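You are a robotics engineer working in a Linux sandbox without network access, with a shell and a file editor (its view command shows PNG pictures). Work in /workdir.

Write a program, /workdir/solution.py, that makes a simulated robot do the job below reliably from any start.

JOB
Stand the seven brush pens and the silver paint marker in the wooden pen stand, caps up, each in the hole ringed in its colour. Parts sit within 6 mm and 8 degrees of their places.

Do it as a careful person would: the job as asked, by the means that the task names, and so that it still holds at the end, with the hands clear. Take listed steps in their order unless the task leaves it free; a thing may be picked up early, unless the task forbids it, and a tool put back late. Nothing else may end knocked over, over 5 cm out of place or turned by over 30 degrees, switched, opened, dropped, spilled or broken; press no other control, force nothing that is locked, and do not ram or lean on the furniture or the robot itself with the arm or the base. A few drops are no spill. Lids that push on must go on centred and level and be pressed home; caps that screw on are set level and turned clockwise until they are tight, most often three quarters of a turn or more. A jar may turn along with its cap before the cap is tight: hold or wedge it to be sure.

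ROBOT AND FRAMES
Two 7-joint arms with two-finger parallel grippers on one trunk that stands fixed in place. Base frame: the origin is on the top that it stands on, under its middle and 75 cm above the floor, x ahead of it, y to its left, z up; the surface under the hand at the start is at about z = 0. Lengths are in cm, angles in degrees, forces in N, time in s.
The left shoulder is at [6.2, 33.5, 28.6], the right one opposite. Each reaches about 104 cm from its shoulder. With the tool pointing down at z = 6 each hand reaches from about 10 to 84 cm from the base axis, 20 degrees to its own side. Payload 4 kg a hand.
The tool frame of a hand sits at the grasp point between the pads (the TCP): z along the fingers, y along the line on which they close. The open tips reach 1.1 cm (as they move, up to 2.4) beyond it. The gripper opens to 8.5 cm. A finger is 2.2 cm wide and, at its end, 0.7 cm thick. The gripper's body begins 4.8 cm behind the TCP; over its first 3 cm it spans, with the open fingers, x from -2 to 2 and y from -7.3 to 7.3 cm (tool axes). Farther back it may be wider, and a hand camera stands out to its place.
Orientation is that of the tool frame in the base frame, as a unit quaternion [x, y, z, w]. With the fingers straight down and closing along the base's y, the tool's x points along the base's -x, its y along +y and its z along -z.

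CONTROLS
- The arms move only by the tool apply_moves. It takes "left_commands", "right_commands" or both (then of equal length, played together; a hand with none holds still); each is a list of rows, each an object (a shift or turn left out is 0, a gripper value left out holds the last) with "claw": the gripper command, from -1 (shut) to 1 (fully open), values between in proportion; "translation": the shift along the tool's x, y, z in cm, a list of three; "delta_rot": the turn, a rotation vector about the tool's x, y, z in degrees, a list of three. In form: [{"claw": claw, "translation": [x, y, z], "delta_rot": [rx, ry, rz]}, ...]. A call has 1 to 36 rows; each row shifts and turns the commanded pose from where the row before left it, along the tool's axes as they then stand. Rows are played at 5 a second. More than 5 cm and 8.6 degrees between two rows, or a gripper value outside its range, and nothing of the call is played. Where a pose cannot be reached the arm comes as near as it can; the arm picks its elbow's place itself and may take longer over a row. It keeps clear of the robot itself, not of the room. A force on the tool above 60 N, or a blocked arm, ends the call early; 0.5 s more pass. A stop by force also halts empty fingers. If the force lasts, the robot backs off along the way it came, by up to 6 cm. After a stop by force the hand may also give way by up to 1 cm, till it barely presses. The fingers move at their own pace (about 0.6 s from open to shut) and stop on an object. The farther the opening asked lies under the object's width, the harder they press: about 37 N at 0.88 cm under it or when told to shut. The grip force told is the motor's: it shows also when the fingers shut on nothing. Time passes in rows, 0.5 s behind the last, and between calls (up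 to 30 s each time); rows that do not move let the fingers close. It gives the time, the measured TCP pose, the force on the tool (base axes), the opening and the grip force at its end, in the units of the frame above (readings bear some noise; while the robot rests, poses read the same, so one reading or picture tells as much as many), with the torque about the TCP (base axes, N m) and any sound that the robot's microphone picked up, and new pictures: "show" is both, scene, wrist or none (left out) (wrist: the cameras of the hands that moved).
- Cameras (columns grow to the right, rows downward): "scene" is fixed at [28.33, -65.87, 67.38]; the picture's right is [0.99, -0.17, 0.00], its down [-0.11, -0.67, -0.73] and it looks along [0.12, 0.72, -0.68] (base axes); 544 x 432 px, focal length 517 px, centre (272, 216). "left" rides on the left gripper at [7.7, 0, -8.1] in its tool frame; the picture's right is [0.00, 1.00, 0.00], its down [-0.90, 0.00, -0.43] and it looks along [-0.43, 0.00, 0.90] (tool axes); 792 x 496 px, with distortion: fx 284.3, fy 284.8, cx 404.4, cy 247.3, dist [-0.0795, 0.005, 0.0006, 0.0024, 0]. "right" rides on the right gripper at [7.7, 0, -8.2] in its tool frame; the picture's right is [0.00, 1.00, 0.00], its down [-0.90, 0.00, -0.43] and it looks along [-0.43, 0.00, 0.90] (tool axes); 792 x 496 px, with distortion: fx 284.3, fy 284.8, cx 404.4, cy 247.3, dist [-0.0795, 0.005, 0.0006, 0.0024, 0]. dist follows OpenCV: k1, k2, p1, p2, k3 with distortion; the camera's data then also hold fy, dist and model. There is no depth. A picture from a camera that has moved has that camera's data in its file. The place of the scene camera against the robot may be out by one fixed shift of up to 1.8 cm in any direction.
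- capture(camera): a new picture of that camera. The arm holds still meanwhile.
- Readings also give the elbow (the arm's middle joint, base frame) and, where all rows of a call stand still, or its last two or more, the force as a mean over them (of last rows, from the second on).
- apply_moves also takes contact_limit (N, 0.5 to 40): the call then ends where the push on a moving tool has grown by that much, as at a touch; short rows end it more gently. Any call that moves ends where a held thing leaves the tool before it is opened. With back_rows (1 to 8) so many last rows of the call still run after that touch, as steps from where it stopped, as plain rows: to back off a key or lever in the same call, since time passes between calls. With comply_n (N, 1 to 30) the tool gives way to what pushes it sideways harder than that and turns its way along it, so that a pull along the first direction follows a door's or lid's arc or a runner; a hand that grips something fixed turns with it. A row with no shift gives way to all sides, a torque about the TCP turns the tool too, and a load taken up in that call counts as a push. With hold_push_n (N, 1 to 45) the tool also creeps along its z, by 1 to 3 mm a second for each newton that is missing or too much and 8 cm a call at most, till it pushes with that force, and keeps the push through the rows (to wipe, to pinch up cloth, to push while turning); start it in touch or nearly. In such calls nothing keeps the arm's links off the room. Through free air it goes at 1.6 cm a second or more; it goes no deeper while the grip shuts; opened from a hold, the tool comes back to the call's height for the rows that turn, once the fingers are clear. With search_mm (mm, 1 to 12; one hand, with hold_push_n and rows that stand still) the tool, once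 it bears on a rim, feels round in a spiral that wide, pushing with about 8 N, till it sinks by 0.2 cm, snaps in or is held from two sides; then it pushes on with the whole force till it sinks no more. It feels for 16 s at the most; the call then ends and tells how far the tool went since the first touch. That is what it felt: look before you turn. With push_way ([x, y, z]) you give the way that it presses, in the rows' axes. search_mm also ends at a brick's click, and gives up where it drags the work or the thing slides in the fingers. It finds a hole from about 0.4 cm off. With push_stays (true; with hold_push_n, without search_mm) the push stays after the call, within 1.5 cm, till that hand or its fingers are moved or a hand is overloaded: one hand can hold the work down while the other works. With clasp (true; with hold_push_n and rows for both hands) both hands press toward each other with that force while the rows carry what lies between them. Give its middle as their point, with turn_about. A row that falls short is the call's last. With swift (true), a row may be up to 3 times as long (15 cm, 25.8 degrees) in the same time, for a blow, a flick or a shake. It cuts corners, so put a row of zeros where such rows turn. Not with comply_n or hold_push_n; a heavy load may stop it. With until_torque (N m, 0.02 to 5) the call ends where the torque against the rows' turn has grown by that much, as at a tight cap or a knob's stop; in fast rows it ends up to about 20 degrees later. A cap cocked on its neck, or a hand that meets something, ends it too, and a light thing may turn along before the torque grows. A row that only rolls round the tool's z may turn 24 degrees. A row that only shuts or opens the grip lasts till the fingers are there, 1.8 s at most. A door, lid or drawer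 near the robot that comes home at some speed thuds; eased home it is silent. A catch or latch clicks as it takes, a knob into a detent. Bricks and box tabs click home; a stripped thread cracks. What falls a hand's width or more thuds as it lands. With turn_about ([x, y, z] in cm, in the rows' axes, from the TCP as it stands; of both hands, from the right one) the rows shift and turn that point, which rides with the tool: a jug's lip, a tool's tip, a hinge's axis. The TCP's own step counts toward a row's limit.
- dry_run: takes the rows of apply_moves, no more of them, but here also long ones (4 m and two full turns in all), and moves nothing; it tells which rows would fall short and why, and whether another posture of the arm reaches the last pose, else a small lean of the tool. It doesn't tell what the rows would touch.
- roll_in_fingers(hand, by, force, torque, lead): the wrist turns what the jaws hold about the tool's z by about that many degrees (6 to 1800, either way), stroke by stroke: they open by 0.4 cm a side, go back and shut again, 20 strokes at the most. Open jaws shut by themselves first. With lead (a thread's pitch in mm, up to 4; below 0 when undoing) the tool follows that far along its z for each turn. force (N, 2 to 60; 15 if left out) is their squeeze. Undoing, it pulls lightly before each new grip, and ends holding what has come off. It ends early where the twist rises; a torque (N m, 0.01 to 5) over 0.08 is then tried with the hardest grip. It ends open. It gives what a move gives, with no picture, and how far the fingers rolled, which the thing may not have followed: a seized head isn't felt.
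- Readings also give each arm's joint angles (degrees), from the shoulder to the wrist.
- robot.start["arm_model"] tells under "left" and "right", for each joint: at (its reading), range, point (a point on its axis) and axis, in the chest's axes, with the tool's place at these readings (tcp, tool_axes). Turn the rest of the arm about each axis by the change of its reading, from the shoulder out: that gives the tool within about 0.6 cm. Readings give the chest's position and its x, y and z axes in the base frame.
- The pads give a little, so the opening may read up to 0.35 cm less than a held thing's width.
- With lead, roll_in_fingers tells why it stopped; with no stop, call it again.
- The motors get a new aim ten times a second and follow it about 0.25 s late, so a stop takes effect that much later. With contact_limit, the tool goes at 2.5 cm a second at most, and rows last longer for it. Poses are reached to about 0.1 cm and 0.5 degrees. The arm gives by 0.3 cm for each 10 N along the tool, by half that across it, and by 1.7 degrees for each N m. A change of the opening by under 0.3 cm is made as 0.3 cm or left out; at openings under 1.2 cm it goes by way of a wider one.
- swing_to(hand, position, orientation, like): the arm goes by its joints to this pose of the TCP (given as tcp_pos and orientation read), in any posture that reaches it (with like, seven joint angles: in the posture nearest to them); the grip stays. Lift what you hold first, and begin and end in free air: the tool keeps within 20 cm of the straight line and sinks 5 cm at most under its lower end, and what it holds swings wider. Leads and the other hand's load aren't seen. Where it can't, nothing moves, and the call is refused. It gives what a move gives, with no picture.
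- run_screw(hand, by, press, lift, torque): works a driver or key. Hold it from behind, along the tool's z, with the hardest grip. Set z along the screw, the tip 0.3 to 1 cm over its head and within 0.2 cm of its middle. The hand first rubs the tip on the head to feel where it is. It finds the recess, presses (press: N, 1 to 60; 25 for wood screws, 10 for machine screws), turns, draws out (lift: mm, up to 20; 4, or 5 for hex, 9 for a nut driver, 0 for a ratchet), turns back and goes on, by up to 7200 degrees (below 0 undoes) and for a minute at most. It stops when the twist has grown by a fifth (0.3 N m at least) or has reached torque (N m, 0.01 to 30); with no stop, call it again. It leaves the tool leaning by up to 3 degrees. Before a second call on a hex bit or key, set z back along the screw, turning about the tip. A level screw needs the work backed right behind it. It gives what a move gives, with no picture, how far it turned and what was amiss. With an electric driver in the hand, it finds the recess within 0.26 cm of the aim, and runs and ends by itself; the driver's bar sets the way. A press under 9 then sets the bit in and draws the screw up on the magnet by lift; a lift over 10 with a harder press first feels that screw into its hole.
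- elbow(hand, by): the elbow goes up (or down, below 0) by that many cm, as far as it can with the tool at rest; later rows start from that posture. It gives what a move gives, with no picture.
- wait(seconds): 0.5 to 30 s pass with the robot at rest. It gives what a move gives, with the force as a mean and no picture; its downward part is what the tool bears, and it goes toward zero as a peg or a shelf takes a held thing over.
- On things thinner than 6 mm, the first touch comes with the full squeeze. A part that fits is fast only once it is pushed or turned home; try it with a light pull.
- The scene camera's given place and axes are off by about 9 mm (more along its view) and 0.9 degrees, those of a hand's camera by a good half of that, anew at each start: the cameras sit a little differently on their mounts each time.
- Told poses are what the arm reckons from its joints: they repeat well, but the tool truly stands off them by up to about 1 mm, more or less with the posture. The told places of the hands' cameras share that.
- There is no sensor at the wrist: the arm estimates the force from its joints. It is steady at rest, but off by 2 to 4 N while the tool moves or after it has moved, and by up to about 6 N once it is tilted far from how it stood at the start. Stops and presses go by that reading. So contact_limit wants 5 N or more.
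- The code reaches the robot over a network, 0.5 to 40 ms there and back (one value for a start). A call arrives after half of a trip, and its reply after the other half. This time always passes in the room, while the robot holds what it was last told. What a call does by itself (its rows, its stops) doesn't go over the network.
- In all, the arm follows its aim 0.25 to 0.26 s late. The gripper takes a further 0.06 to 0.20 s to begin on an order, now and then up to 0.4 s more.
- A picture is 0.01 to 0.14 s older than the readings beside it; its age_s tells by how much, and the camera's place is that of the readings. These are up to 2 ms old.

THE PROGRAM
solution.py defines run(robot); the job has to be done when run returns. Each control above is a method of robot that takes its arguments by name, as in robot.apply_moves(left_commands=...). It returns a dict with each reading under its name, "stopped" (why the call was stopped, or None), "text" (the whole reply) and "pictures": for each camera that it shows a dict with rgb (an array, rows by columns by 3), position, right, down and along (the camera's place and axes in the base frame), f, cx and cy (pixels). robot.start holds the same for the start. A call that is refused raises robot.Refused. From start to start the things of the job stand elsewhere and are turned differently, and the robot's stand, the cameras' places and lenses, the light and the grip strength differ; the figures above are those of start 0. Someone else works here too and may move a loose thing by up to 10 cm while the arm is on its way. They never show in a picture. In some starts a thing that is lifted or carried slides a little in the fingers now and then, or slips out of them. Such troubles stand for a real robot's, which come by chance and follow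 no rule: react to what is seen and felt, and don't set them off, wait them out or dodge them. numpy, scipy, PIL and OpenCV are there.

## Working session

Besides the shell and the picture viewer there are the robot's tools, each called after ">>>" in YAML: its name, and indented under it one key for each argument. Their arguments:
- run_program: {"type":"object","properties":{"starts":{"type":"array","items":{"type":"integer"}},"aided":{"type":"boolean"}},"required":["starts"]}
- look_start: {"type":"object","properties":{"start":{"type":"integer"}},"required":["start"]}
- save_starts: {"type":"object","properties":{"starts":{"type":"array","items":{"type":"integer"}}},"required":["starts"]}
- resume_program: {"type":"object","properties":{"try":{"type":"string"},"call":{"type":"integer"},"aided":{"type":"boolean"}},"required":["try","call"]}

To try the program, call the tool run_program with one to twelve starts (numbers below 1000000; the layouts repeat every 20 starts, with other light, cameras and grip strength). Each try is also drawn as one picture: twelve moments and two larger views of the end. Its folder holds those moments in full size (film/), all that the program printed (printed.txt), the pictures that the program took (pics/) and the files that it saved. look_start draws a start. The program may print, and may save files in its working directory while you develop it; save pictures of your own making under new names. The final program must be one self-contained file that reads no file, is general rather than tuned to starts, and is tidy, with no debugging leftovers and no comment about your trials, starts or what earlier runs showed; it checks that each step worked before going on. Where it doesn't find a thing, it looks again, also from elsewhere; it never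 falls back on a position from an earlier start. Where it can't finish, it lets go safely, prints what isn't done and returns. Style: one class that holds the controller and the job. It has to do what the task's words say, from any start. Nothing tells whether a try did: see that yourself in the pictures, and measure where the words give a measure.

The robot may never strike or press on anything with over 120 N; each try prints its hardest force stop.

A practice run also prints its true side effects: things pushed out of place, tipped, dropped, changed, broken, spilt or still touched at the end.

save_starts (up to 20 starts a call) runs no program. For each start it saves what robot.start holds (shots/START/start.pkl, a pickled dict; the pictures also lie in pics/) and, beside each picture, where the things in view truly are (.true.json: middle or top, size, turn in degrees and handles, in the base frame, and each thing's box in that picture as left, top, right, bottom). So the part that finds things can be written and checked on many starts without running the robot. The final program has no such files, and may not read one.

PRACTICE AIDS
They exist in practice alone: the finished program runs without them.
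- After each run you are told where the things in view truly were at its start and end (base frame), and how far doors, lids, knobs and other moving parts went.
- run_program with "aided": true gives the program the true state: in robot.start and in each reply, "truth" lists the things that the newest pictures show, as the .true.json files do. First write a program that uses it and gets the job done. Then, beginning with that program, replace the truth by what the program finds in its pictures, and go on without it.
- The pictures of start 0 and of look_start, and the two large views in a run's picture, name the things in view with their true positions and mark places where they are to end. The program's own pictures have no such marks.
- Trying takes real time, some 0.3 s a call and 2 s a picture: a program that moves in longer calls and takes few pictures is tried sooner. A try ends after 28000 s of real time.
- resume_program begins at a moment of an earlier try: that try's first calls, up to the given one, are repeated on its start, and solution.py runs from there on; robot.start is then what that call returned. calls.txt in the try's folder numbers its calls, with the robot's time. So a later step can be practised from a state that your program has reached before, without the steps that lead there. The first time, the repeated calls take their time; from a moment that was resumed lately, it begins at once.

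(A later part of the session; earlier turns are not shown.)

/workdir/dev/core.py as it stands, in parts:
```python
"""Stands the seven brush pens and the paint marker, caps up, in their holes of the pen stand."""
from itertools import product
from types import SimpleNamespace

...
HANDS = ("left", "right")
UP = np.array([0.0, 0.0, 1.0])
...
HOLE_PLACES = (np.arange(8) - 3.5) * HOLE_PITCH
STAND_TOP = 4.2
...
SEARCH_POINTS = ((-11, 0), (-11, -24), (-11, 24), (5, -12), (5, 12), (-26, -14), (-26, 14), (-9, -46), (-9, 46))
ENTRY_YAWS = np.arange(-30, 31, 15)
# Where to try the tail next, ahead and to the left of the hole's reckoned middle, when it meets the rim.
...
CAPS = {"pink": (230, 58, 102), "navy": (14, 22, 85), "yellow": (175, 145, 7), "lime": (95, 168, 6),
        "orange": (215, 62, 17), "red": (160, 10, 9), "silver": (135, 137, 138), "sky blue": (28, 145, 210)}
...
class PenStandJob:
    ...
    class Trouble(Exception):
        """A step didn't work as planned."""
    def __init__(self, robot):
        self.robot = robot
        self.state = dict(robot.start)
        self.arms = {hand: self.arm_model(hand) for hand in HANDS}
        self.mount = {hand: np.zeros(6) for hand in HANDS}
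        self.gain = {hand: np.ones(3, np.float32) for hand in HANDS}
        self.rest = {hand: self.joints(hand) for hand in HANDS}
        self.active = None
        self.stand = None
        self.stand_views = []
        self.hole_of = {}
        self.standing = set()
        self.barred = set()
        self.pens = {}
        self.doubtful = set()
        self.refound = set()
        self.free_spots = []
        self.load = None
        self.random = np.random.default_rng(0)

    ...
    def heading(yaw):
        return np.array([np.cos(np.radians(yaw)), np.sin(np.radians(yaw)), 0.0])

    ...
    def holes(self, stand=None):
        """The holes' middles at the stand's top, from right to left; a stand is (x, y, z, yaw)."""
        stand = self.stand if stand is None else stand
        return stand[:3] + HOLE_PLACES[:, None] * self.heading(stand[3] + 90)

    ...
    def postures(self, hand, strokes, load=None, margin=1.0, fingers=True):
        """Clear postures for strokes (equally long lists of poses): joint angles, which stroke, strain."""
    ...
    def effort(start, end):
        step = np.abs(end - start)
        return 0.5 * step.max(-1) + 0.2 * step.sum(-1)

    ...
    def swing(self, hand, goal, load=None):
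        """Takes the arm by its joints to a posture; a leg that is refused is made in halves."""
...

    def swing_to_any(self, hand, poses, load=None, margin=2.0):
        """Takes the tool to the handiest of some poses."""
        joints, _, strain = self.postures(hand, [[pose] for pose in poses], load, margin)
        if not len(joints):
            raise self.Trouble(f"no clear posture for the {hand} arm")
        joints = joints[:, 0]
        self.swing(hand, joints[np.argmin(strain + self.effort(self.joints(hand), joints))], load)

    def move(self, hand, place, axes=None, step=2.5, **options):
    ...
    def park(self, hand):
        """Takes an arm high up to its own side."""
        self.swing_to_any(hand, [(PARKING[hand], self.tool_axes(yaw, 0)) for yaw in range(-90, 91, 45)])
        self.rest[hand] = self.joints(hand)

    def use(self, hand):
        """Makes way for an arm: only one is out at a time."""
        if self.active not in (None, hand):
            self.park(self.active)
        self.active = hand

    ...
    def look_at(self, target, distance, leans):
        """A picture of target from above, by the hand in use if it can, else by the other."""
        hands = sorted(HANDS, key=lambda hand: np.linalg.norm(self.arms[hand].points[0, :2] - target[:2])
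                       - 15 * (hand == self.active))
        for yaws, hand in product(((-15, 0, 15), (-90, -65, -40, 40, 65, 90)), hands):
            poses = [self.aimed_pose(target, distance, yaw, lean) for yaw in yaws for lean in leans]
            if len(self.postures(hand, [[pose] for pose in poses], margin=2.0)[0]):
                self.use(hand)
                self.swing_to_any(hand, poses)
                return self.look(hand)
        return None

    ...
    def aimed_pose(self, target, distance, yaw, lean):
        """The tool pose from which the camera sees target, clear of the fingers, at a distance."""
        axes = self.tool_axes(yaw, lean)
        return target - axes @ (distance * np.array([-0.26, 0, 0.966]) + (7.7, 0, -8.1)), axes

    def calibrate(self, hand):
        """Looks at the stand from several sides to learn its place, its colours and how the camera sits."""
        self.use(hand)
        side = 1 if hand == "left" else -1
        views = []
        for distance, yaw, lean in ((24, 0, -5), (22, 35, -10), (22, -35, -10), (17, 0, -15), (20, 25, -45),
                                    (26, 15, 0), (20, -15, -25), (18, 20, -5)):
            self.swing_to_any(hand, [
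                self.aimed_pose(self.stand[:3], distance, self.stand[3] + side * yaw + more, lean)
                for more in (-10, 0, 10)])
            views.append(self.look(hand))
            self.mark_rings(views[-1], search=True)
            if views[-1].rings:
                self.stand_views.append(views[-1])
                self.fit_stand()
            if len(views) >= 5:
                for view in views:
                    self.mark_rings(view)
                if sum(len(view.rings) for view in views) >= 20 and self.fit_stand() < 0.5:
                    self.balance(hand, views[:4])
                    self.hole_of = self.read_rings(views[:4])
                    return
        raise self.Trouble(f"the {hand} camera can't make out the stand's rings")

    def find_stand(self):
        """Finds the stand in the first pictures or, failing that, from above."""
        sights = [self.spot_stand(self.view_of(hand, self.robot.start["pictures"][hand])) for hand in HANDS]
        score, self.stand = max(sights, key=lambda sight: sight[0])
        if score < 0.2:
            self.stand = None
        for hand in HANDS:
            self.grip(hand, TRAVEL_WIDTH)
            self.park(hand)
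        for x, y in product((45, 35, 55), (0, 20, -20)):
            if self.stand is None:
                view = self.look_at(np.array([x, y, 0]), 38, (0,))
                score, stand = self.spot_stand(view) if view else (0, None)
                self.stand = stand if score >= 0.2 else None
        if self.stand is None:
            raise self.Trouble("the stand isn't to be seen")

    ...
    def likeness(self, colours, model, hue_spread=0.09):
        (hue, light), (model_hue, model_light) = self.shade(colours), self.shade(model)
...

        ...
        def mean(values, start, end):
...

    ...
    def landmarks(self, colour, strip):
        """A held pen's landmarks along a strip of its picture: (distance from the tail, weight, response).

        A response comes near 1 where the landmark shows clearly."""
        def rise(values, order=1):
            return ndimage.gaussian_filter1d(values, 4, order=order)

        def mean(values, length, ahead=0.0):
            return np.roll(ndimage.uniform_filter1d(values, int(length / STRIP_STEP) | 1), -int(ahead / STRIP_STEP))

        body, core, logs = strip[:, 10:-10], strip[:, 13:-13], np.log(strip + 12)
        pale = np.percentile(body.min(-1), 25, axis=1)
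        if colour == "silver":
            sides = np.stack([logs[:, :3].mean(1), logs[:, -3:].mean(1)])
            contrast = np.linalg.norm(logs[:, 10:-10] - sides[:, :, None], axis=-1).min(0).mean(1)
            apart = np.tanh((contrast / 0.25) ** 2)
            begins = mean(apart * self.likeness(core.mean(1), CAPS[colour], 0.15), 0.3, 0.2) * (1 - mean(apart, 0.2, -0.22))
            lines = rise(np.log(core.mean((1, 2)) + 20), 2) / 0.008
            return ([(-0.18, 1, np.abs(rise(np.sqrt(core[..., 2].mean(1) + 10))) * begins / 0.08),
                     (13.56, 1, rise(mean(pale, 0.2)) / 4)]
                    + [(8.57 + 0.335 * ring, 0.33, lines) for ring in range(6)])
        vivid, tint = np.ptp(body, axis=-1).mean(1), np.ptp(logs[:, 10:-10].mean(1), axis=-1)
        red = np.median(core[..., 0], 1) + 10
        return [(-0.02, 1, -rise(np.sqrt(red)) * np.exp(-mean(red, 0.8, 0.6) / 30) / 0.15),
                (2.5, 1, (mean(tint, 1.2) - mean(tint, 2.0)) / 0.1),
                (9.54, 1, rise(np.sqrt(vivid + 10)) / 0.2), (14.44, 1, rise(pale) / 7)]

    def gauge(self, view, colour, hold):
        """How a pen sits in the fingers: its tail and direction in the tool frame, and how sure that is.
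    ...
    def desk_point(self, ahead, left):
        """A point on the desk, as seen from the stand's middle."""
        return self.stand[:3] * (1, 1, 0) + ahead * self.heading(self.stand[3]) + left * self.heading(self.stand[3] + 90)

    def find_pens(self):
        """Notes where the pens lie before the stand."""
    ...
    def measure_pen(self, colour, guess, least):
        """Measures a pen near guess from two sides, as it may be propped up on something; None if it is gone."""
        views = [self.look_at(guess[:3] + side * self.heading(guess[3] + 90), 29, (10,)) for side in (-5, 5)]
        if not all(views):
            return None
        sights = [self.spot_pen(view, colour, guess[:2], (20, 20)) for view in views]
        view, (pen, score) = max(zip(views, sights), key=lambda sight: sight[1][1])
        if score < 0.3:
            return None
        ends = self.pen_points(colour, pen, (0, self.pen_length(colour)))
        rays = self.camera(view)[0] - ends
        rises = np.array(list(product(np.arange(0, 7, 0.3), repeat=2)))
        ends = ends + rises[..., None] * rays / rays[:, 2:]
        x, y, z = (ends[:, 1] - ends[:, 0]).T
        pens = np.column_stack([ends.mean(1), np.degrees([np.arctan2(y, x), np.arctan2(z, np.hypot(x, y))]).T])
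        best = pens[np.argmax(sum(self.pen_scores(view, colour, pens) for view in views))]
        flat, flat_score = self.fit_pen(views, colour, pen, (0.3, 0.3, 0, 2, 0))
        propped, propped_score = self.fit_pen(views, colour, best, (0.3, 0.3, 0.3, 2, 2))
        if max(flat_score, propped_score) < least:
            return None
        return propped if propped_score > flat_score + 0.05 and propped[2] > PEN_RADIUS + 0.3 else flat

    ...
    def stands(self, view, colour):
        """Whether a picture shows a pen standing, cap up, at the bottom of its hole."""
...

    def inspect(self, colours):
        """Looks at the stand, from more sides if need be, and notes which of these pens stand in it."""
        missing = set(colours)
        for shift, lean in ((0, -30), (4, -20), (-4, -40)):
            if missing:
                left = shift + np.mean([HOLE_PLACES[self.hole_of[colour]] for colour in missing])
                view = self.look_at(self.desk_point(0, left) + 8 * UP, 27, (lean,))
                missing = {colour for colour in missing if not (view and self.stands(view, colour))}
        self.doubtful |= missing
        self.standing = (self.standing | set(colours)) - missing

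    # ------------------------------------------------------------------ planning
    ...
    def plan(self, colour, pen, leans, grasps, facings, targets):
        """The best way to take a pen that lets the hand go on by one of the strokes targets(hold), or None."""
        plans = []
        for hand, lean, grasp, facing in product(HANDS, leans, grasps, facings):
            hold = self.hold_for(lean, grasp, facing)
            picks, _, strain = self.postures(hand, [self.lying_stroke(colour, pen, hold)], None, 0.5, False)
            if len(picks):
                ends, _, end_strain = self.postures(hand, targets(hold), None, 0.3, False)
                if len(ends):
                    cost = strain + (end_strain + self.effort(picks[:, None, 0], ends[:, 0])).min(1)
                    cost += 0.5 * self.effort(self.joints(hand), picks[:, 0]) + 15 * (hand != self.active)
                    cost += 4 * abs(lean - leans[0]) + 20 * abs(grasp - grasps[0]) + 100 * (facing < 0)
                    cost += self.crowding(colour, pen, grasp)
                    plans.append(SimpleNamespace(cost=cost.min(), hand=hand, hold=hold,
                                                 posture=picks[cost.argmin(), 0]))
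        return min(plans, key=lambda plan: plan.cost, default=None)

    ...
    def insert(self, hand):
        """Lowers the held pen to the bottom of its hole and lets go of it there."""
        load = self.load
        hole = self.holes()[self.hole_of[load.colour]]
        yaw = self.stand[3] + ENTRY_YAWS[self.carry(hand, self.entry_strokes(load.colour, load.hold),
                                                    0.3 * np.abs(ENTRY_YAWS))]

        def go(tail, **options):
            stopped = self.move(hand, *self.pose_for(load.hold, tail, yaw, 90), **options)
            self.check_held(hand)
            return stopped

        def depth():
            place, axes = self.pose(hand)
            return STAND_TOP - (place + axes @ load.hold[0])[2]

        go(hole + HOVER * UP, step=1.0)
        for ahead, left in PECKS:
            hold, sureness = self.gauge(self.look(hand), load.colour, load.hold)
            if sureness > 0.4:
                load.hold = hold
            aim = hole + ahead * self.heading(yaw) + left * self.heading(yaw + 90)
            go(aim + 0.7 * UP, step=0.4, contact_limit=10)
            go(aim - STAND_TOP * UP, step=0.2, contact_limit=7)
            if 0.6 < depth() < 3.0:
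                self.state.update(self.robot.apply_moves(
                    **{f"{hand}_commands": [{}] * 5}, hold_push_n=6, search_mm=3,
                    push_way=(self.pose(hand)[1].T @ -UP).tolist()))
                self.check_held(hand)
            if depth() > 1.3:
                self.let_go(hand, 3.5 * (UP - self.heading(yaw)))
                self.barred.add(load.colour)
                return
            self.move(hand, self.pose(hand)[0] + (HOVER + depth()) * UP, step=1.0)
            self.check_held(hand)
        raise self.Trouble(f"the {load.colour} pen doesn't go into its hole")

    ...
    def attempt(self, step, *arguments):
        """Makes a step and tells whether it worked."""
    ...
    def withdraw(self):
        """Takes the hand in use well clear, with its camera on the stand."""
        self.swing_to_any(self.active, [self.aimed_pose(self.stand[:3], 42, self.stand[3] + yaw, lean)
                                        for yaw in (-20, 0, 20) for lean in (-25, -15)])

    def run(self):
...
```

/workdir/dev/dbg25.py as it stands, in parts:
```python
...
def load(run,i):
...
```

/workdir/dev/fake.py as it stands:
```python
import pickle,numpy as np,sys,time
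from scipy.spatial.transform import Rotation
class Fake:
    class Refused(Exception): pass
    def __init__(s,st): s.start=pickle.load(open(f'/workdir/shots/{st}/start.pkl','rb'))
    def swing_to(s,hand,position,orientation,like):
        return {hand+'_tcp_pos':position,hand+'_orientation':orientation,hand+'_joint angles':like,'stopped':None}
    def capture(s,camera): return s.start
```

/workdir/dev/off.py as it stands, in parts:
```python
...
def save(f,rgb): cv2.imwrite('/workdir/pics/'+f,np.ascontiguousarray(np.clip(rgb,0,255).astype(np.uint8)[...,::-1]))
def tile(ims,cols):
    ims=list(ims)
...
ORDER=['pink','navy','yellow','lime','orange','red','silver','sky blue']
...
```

```bash
cd /workdir; python3 - <<'E'
import json,glob
N={}
for f in glob.glob('shots/*/pics/*.true.json'):
    d=json.load(open(f)); d=d if isinstance(d,list) else d.get('things',d)
    for t in d: N.setdefault(t['name'],[]).append(t)
for k,v in N.items(): print(k,len(v),{a:b for a,b in v[0].items() if a!='name'})
E
```

```text
sky blue brush pen 60 {'centre': [29.7, 24.8, 0.6], 'size': [1.1, 1.1, 13.0], 'yaw': -102.0, 'tilt': 90, 'foot_top_z': [0.0, 1.2], 'box': [278, 378, 357, 389]}
paint marker 60 {'centre': [29.6, 18.2, 0.6], 'size': [1.1, 1.1, 12.6], 'yaw': -112.0, 'tilt': 90, 'foot_top_z': [0.0, 1.1], 'box': [255, 333, 338, 351]}
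red brush pen 60 {'centre': [22.5, 15.9, 0.6], 'size': [1.1, 1.1, 13.0], 'yaw': -94.0, 'tilt': 90, 'foot_top_z': [0.0, 1.2], 'box': [316, 309, 385, 325]}
orange brush pen 60 {'centre': [37.1, 4.5, 0.6], 'size': [1.1, 1.1, 13.0], 'yaw': 164.0, 'tilt': 90, 'foot_top_z': [0.0, 1.2], 'box': [205, 261, 220, 313]}
lime brush pen 60 {'centre': [34.9, 7.7, 0.6], 'size': [1.1, 1.1, 13.0], 'yaw': 175.0, 'tilt': 90, 'foot_top_z': [0.0, 1.2], 'box': [227, 274, 240, 328]}
yellow brush pen 60 {'centre': [26.9, -7.2, 0.6], 'size': [1.1, 1.1, 13.0], 'yaw': -73.0, 'tilt': 90, 'foot_top_z': [0.0, 1.2], 'box': [251, 204, 302, 227]}
navy brush pen 60 {'centre': [37.7, -20.0, 0.6], 'size': [1.1, 1.1, 13.0], 'yaw': -98.0, 'tilt': 90, 'foot_top_z': [0.0, 1.2], 'box': [174, 179, 228, 187]}
pink brush pen 60 {'centre': [27.8, -12.6, 0.6], 'size': [1.1, 1.1, 13.0], 'yaw': -67.0, 'tilt': 90, 'foot_top_z': [0.0, 1.2], 'box': [241, 185, 287, 209]}
dish of blue paint 36 {'centre': [55.0, -8.0, 1.5], 'size': [8.5, 8.3, 3.0], 'yaw': -90.0, 'tilt': 0, 'foot_top_z': [0.0, 3.0], 'box': [55, 212, 112, 254]}
navy pen cap 57 {'centre': [42.8, -20.7, 0.7], 'size': [1.3, 1.4, 4.7], 'yaw': -98.0, 'tilt': 90, 'foot_top_z': [0.0, 1.4], 'box': [147, 181, 175, 189]}
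pink pen cap 57 {'centre': [32.5, -10.6, 0.7], 'size': [1.3, 1.4, 4.7], 'yaw': -67.0, 'tilt': 90, 'foot_top_z': [0.0, 1.4], 'box': [215, 202, 243, 219]}
dish of yellow paint 27 {'centre': [54.0, -20.5, 1.5], 'size': [8.5, 8.3, 3.0], 'yaw': -90.0, 'tilt': 0, 'foot_top_z': [0.0, 3.0], 'box': [66, 169, 118, 205]}
orange pen cap 36 {'centre': [35.8, -0.4, 0.7], 'size': [1.3, 1.3, 4.7], 'yaw': 164.0, 'tilt': 90, 'foot_top_z': [0.0, 1.4], 'box': [212, 240, 224, 266]}
yellow pen cap 39 {'centre': [31.8, -5.7, 0.7], 'size': [1.4, 1.3, 4.7], 'yaw': -73.0, 'tilt': 90, 'foot_top_z': [0.0, 1.4], 'box': [223, 220, 253, 236]}
lime pen cap 27 {'centre': [34.6, 2.6, 0.6], 'size': [1.4, 1.2, 4.7], 'yaw': 175.0, 'tilt': 90, 'foot_top_z': [0.0, 1.3], 'box': [224, 252, 236, 277]}
pen pot 54 {'centre': [50.0, 32.0, 4.9], 'size': [8.0, 8.0, 9.8], 'yaw': -90.0, 'tilt': 0, 'foot_top_z': [0.0, 9.8], 'box': [67, 389, 159, 432]}
dial 39 {'centre': [49.0, 40.0, 4.8], 'moves': 'turns', 'axis': [0.0, 0.0, -1.0], 'pivot': [49.0, 40.0, 3.9], 'now': 0.0, 'shut_open': [0.0, 355.0], 'box': [418, 132, 449, 155]}
sky blue pen cap 30 {'centre': [38.7, 18.6, 0.6], 'size': [1.4, 1.2, 4.7], 'yaw': -130.0, 'tilt': 90, 'foot_top_z': [0.0, 1.3], 'box': [350, 193, 371, 210]}
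rinsing glass 15 {'centre': [52.0, -44.0, 4.6], 'size': [8.0, 7.8, 9.2], 'yaw': -90.0, 'tilt': 0, 'foot_top_z': [0.0, 9.2], 'box': [24, 120, 78, 182]}
lid 12 {'centre': [57.0, -57.0, 21.0], 'size': [3.2, 3.2, 1.3], 'yaw': -90.0, 'tilt': 0, 'foot_top_z': [20.4, 21.7]}
kitchen timer 18 {'centre': [49.0, 50.0, 1.7], 'size': [6.2, 6.2, 3.4], 'yaw': -80.0, 'tilt': 0, 'foot_top_z': [0.0, 3.5], 'box': [137, 315, 165, 336]}
desk lamp plug 12 {'centre': [66.3, 47.0, 13.0], 'size': [3.6, 4.0, 4.3], 'yaw': -90.0, 'tilt': 90, 'foot_top_z': [11.0, 15.0]}
desk lamp 6 {'centre': [40.1, 64.0, 22.8], 'size': [17.0, 37.4, 45.6], 'yaw': -68.0, 'tilt': 0, 'foot_top_z': [0.0, 45.6], 'box': [283, 0, 352, 104]}
paint marker cap 12 {'centre': [44.3, 16.9, 0.6], 'size': [1.3, 1.1, 2.8], 'yaw': -110.0, 'tilt': 90, 'foot_top_z': [0.0, 1.1], 'box': [178, 256, 186, 268]}
drawing marker 3 {'centre': [30.4, -2.2, 0.6], 'size': [1.1, 1.1, 11.1], 'yaw': -79.0, 'tilt': 90, 'foot_top_z': [0.0, 1.1], 'box': [208, 189, 254, 226]}
```

View /workdir/start0/pics/000_scene.png

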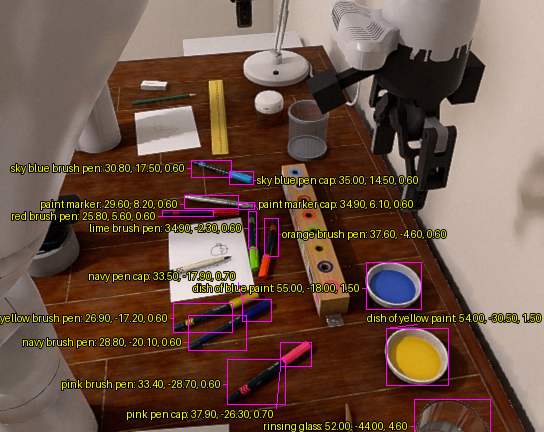

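```bash
cd /workdir/dev; cp core.py core_v4.py; python3 - <<'E'
s=open('core.py').read()
def rep(a,b):
    global s
    assert s.count(a)==1,(s.count(a),a)
    s=s.replace(a,b)
rep("from itertools import product\n","from itertools import islice, product\n")
rep('''ENTRY_YAWS =''','''# How to look at the stand to calibrate a camera: distance, yaw toward the hand's own side, lean.
STAND_VIEWS = ((24, 0, -5), (22, 35, -10), (22, -35, -10), (17, 0, -15), (20, 25, -45), (26, 15, 0), (20, -15, -25),
               (18, 20, -5), (22, -25, -45), (19, -30, -20), (21, 50, -20), (28, 0, -20))
ENTRY_YAWS =''')
rep('''        self.active = None
''','''        self.hands = HANDS
        self.active = None
''')
rep('''    def swing_to_any(self, hand, poses, load=None, margin=2.0):
        """Takes the tool to the handiest of some poses."""
        joints, _, strain = self.postures(hand, [[pose] for pose in poses], load, margin)
        if not len(joints):
            raise self.Trouble(f"no clear posture for the {hand} arm")
        joints = joints[:, 0]
        self.swing(hand, joints[np.argmin(strain + self.effort(self.joints(hand), joints))], load)
''','''    def reaches(self, hand, poses):
        return len(self.postures(hand, [[pose] for pose in poses], margin=2.0)[0]) > 0

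    def swing_to_any(self, hand, poses):
        """Takes the tool to the handiest of some poses."""
        joints, _, strain = self.postures(hand, [[pose] for pose in poses], margin=2.0)
        if not len(joints):
            raise self.Trouble(f"no clear posture for the {hand} arm")
        joints = joints[:, 0]
        self.swing(hand, joints[np.argmin(strain + self.effort(self.joints(hand), joints))])
''')
rep('''        hands = sorted(HANDS, key=lambda hand: np.linalg.norm(''','''        hands = sorted(self.hands, key=lambda hand: np.linalg.norm(''')
rep('''            if len(self.postures(hand, [[pose] for pose in poses], margin=2.0)[0]):
                self.use(hand)''','''            if self.reaches(hand, poses):
                self.use(hand)''')
rep('''        for distance, yaw, lean in ((24, 0, -5), (22, 35, -10), (22, -35, -10), (17, 0, -15), (20, 25, -45),
                                    (26, 15, 0), (20, -15, -25), (18, 20, -5)):
            self.swing_to_any(hand, [
                self.aimed_pose(self.stand[:3], distance, self.stand[3] + side * yaw + more, lean)
                for more in (-10, 0, 10)])
            views.append(self.look(hand))
''','''        for distance, yaw, lean in STAND_VIEWS:
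            poses = [self.aimed_pose(self.stand[:3], distance, self.stand[3] + side * yaw + more, lean)
                     for more in (-10, 0, 10)]
            if not (self.reaches(hand, poses) and self.attempt(self.swing_to_any, hand, poses)):
                continue
            views.append(self.look(hand))
''')
rep('''        raise self.Trouble(f"the {hand} camera can't make out the stand's rings")
''','''        self.stand_views = [view for view in self.stand_views if view.hand != hand]
        raise self.Trouble(f"the {hand} camera can't make out the stand's rings")
''')
rep('''        views = [self.look_at(guess[:3] + side * self.heading(guess[3] + 90), 29, (10,)) for side in (-5, 5)]
        if not all(views):
            return None
''','''        targets = (guess[:3] + off * self.heading(guess[3] + yaw) for off in (5, 11) for yaw in (-90, 90, 0, 180))
        views = list(islice(filter(None, (self.look_at(target, 29, (10,)) for target in targets)), 2))
        if not views:
            return None
''')
rep('''        """Looks at the stand, from more sides if need be, and notes which of these pens stand in it."""
        missing = set(colours)
        for shift, lean in ((0, -30), (4, -20), (-4, -40)):
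            if missing:
                left = shift + np.mean([HOLE_PLACES[self.hole_of[colour]] for colour in missing])
                view = self.look_at(self.desk_point(0, left) + 8 * UP, 27, (lean,))
                missing = {colour for colour in missing if not (view and self.stands(view, colour))}
        self.doubtful |= missing
        self.standing = (self.standing | set(colours)) - missing
''','''        """Notes which of these pens are seen to stand in their holes, both from the left and from the right."""
        missing = set()
        for side in (-1, 1):
            unseen = set(colours) - missing
            for shift, lean in ((7, -30), (10, -20), (4, -40)):
                if unseen:
                    left = side * shift + np.mean([HOLE_PLACES[self.hole_of[colour]] for colour in unseen])
                    view = self.look_at(self.desk_point(0, left) + 8 * UP, 27, (lean,))
                    unseen = {colour for colour in unseen if not (view and self.stands(view, colour))}
            missing |= unseen
        self.doubtful |= missing
        self.standing = (self.standing | set(colours)) - missing
''')
rep("in product(HANDS, leans, grasps, facings)","in product(self.hands, leans, grasps, facings)")
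rep('''        load = self.load
        hole = self.holes()[self.hole_of[load.colour]]
''','''        load, taken = self.load, self.load.hold
        hole = self.holes()[self.hole_of[load.colour]]
''')
rep('''            hold, sureness = self.gauge(self.look(hand), load.colour, load.hold)
            if sureness > 0.4:
                load.hold = hold
''','''            hold, sureness = self.gauge(self.look(hand), load.colour, taken)
            if sureness < (0.7 if load.colour == "silver" else 0.35):
                raise self.Trouble(f"the {load.colour} pen doesn't sit in the fingers as it should")
            load.hold = hold
''')
rep('''            if depth() > 1.3:
                self.let_go''','''            if 1.3 < depth() < STAND_TOP - 0.1:
                self.let_go''')
rep('''            go(aim - STAND_TOP * UP, step=0.2, contact_limit=7)''','''            go(aim - (STAND_TOP + 0.3) * UP, step=0.2, contact_limit=7)''')
rep('''        for hand in HANDS:
            self.calibrate(hand)
        self.find_pens()
''','''        self.hands = [hand for hand in HANDS if self.attempt(self.calibrate, hand)]
        if not self.hands:
            raise self.Trouble("neither camera is calibrated")
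        self.find_pens()
''')
rep('''        """Takes the hand in use well clear, with its camera on the stand."""
        self.swing_to_any(self.active, [self.aimed_pose(self.stand[:3], 42, self.stand[3] + yaw, lean)
                                        for yaw in (-20, 0, 20) for lean in (-25, -15)])
''','''        """Takes the hand in use well clear, if it can with its camera on the stand."""
        poses = [self.aimed_pose(self.stand[:3], 40, self.stand[3] + yaw, lean)
                 for yaw in (-40, -20, 0, 20, 40) for lean in (-25, -10)]
        if not (self.reaches(self.active, poses) and self.attempt(self.swing_to_any, self.active, poses)):
            self.park(self.active)
''')
rep('''            begins = mean(apart * self.likeness(core.mean(1), CAPS[colour], 0.15), 0.3, 0.2) * (1 - mean(apart, 0.2, -0.22))
''','''            grey = self.likeness(core.mean(1), CAPS[colour], 0.15)
            begins = mean(apart * grey, 0.3, 0.2) * (1 - mean(apart, 0.2, -0.22))
''')
rep('''        return self.stand[:3] * (1, 1, 0) + ahead * self.heading(self.stand[3]) + left * self.heading(self.stand[3] + 90)
''','''        yaw = self.stand[3]
        return self.stand[:3] * (1, 1, 0) + ahead * self.heading(yaw) + left * self.heading(yaw + 90)
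''')
open('core.py','w').write(s)
E
awk 'length>120{print FILENAME": "FNR}' core.py
cat > reach20.py <<'E'
from off import *
from core import *
class J(PenStandJob):
    def grip(s,h,w): return w
    def look(s,h): return True
for st in range(20):
    j=J(fake.Fake(st)); j.find_stand(); j.hole_of={c:i for i,c in enumerate(ORDER)}; out=''
    for h in HANDS:
        side=1 if h=='left' else -1
        out+=' '+h[0]+':'+''.join('#' if j.reaches(h,[j.aimed_pose(j.stand[:3],d,j.stand[3]+side*y+m,l) for m in(-10,0,10)]) else '.' for d,y,l in STAND_VIEWS)
    j.barred=set(ORDER)
    for h in HANDS:
        out+=' w'+str(int(j.reaches(h,[j.aimed_pose(j.stand[:3],40,j.stand[3]+y,l) for y in(-40,-20,0,20,40) for l in(-25,-10)])))
        out+=' '+''.join('#' if j.reaches(h,[j.aimed_pose(j.desk_point(0,left)+8*UP,27,y,-30) for y in(-15,0,15)]) else '.' for left in range(-21,22,3))
    print(st,j.stand.round(),out,flush=True)
E
export OMP_NUM_THREADS=1 OPENBLAS_NUM_THREADS=1; time python3 reach20.py
```

```text
0 [45. -4.  4. -0.]  l:############ r:########.### w1 ############### w1 ###############
1 [50.  1.  4.  0.]  l:############ r:############ w1 ############### w1 ##############.
2 [49.  1.  4. -1.]  l:############ r:############ w1 ############### w1 ##############.
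3 [44.  5.  4. -0.]  l:########.### r:############ w1 ############### w1 ############...
4 [45. -9.  4.  0.]  l:############ r:########.### w1 .############## w1 ###############
5 [50.  6.  4.  0.]  l:########.### r:############ w1 ############### w1 ############...
6 [ 45. -10.   4.   0.]  l:############ r:########.### w1 .############## w1 ###############
7 [49.  1.  4.  0.]  l:############ r:############ w1 ############### w1 ##############.
8 [50.  1.  4. -1.]  l:############ r:############ w1 ############### w1 ##############.
9 [45. -5.  4.  0.]  l:############ r:########.### w1 ############### w1 ###############
10 [50.  1.  4.  0.]  l:############ r:############ w1 ############### w1 ##############.
11 [50. 11.  4.  0.]  l:########.### r:############ w1 ############### w1 ###########....
12 [45. -5.  4.  0.]  l:############ r:########.### w1 ############### w1 ###############
13 [45.  6.  4.  0.]  l:########.### r:############ w1 ############### w1 ############...
14 [45.  6.  4.  0.]  l:########.### r:############ w1 ############### w1 ############...
15 [45.  6.  4.  0.]  l:########.### r:############ w1 ############### w1 ############...
16 [45. -4.  4.  0.]  l:############ r:########.### w1 ############### w1 ###############
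17 [44.  0.  4.  0.]  l:############ r:############ w1 ############### w1 #############..
18 [50.  1.  4.  0.]  l:############ r:############ w1 ############### w1 ##############.
19 [49.  1.  4. -0.]  l:############ r:############ w1 ############### w1 #############..
real	0m11.006s
user	0m10.349s
sys	0m0.629s
```

```bash
cd /workdir/dev; cat > dbg41.py <<'E'
from off import *
V=views('018_start7771')
for v in V: print(v.hand,v.stand,v.mount,v.tool[0],v.joints)
save('c7771.png',tile([cv2.resize(v.rgb,(528,330)) for v in V],3))
E
python3 dbg41.py
```

```text
left [49.7  11.35  4.2   0.  ] [0. 0. 0. 0. 0. 0.] [49.87 11.33 19.32] [ 26.6  27.8  -2.2  92.2   4.9  56.3 139.1]
left [49.55 11.2   4.2   0.32] [ 0.   -0.34  0.58  0.17 -0.42 -0.24] [49.21 11.03 17.46] [ 32.2  27.6   0.3  97.1  10.6  50.2 116.3]
left [49.95 11.05  4.2   0.24] [-0.18 -0.09  0.77 -0.01 -0.47 -0.2 ] [49.64 11.18 17.52] [ -3.4  33.3 -45.5  99.4  32.9  50.4 149.5]
left [50.13 10.97  4.2   0.32] [-0.31 -0.04  0.84 -0.18 -0.46 -0.31] [51.11 10.8  13.05] [  9.1  32.9 -29.4 105.2  37.5  36.8 128.5]
left [50.13 10.98  4.2   0.22] [-0.29 -0.03  0.84 -0.17 -0.5  -0.23] [45.06  7.45 13.91] [ 59.4  38.1  -2.  107.5  57.6  58.2  41.6]
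right [50.11 10.96  4.2  -0.22] [-0. -0.  0. -0.  0. -0.] [50.21 11.01 19.27] [ 45.3  46.6  -3.5  57.1   7.   74.1 120.3]
right [50.11 10.96  4.2  -0.26] [-0.2   0.13  0.17 -0.05  0.21 -0.31] [49.84 11.13 17.44] [ 49.7  46.7  -0.5  61.   10.8  70.  101.1]
right [50.11 10.97  4.2  -0.26] [-0.18  0.2   0.19  0.14  0.21 -0.32] [49.72 10.85 17.49] [ 32.1  45.2 -29.8  70.1  28.8  62.4 140. ]
right [50.08 10.99  4.2  -0.26] [-0.2   0.16  0.16  0.13  0.21 -0.32] [51.05 11.17 13.02] [ 40.4  45.8 -16.2  75.   27.7  52.  123.5]
```

View /workdir/pics/c7771.png

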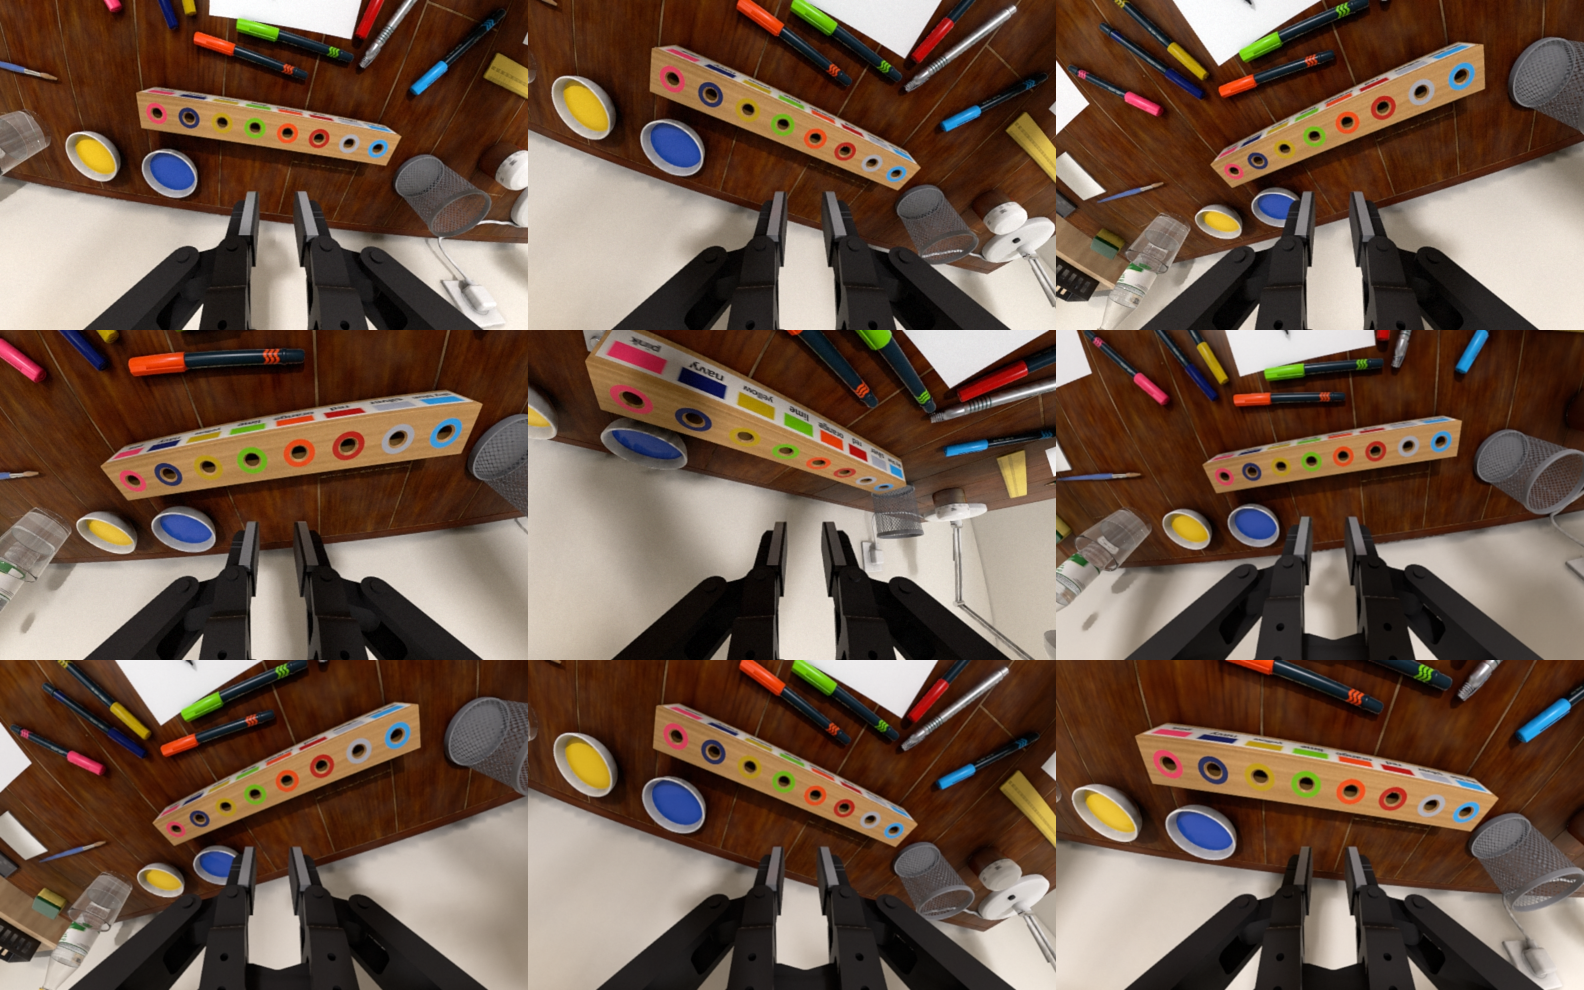

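```bash
cd /workdir; cat dev/core.py dev/t4.py > solution.py; python3 -c "import solution"
```

```text
(no output)
```

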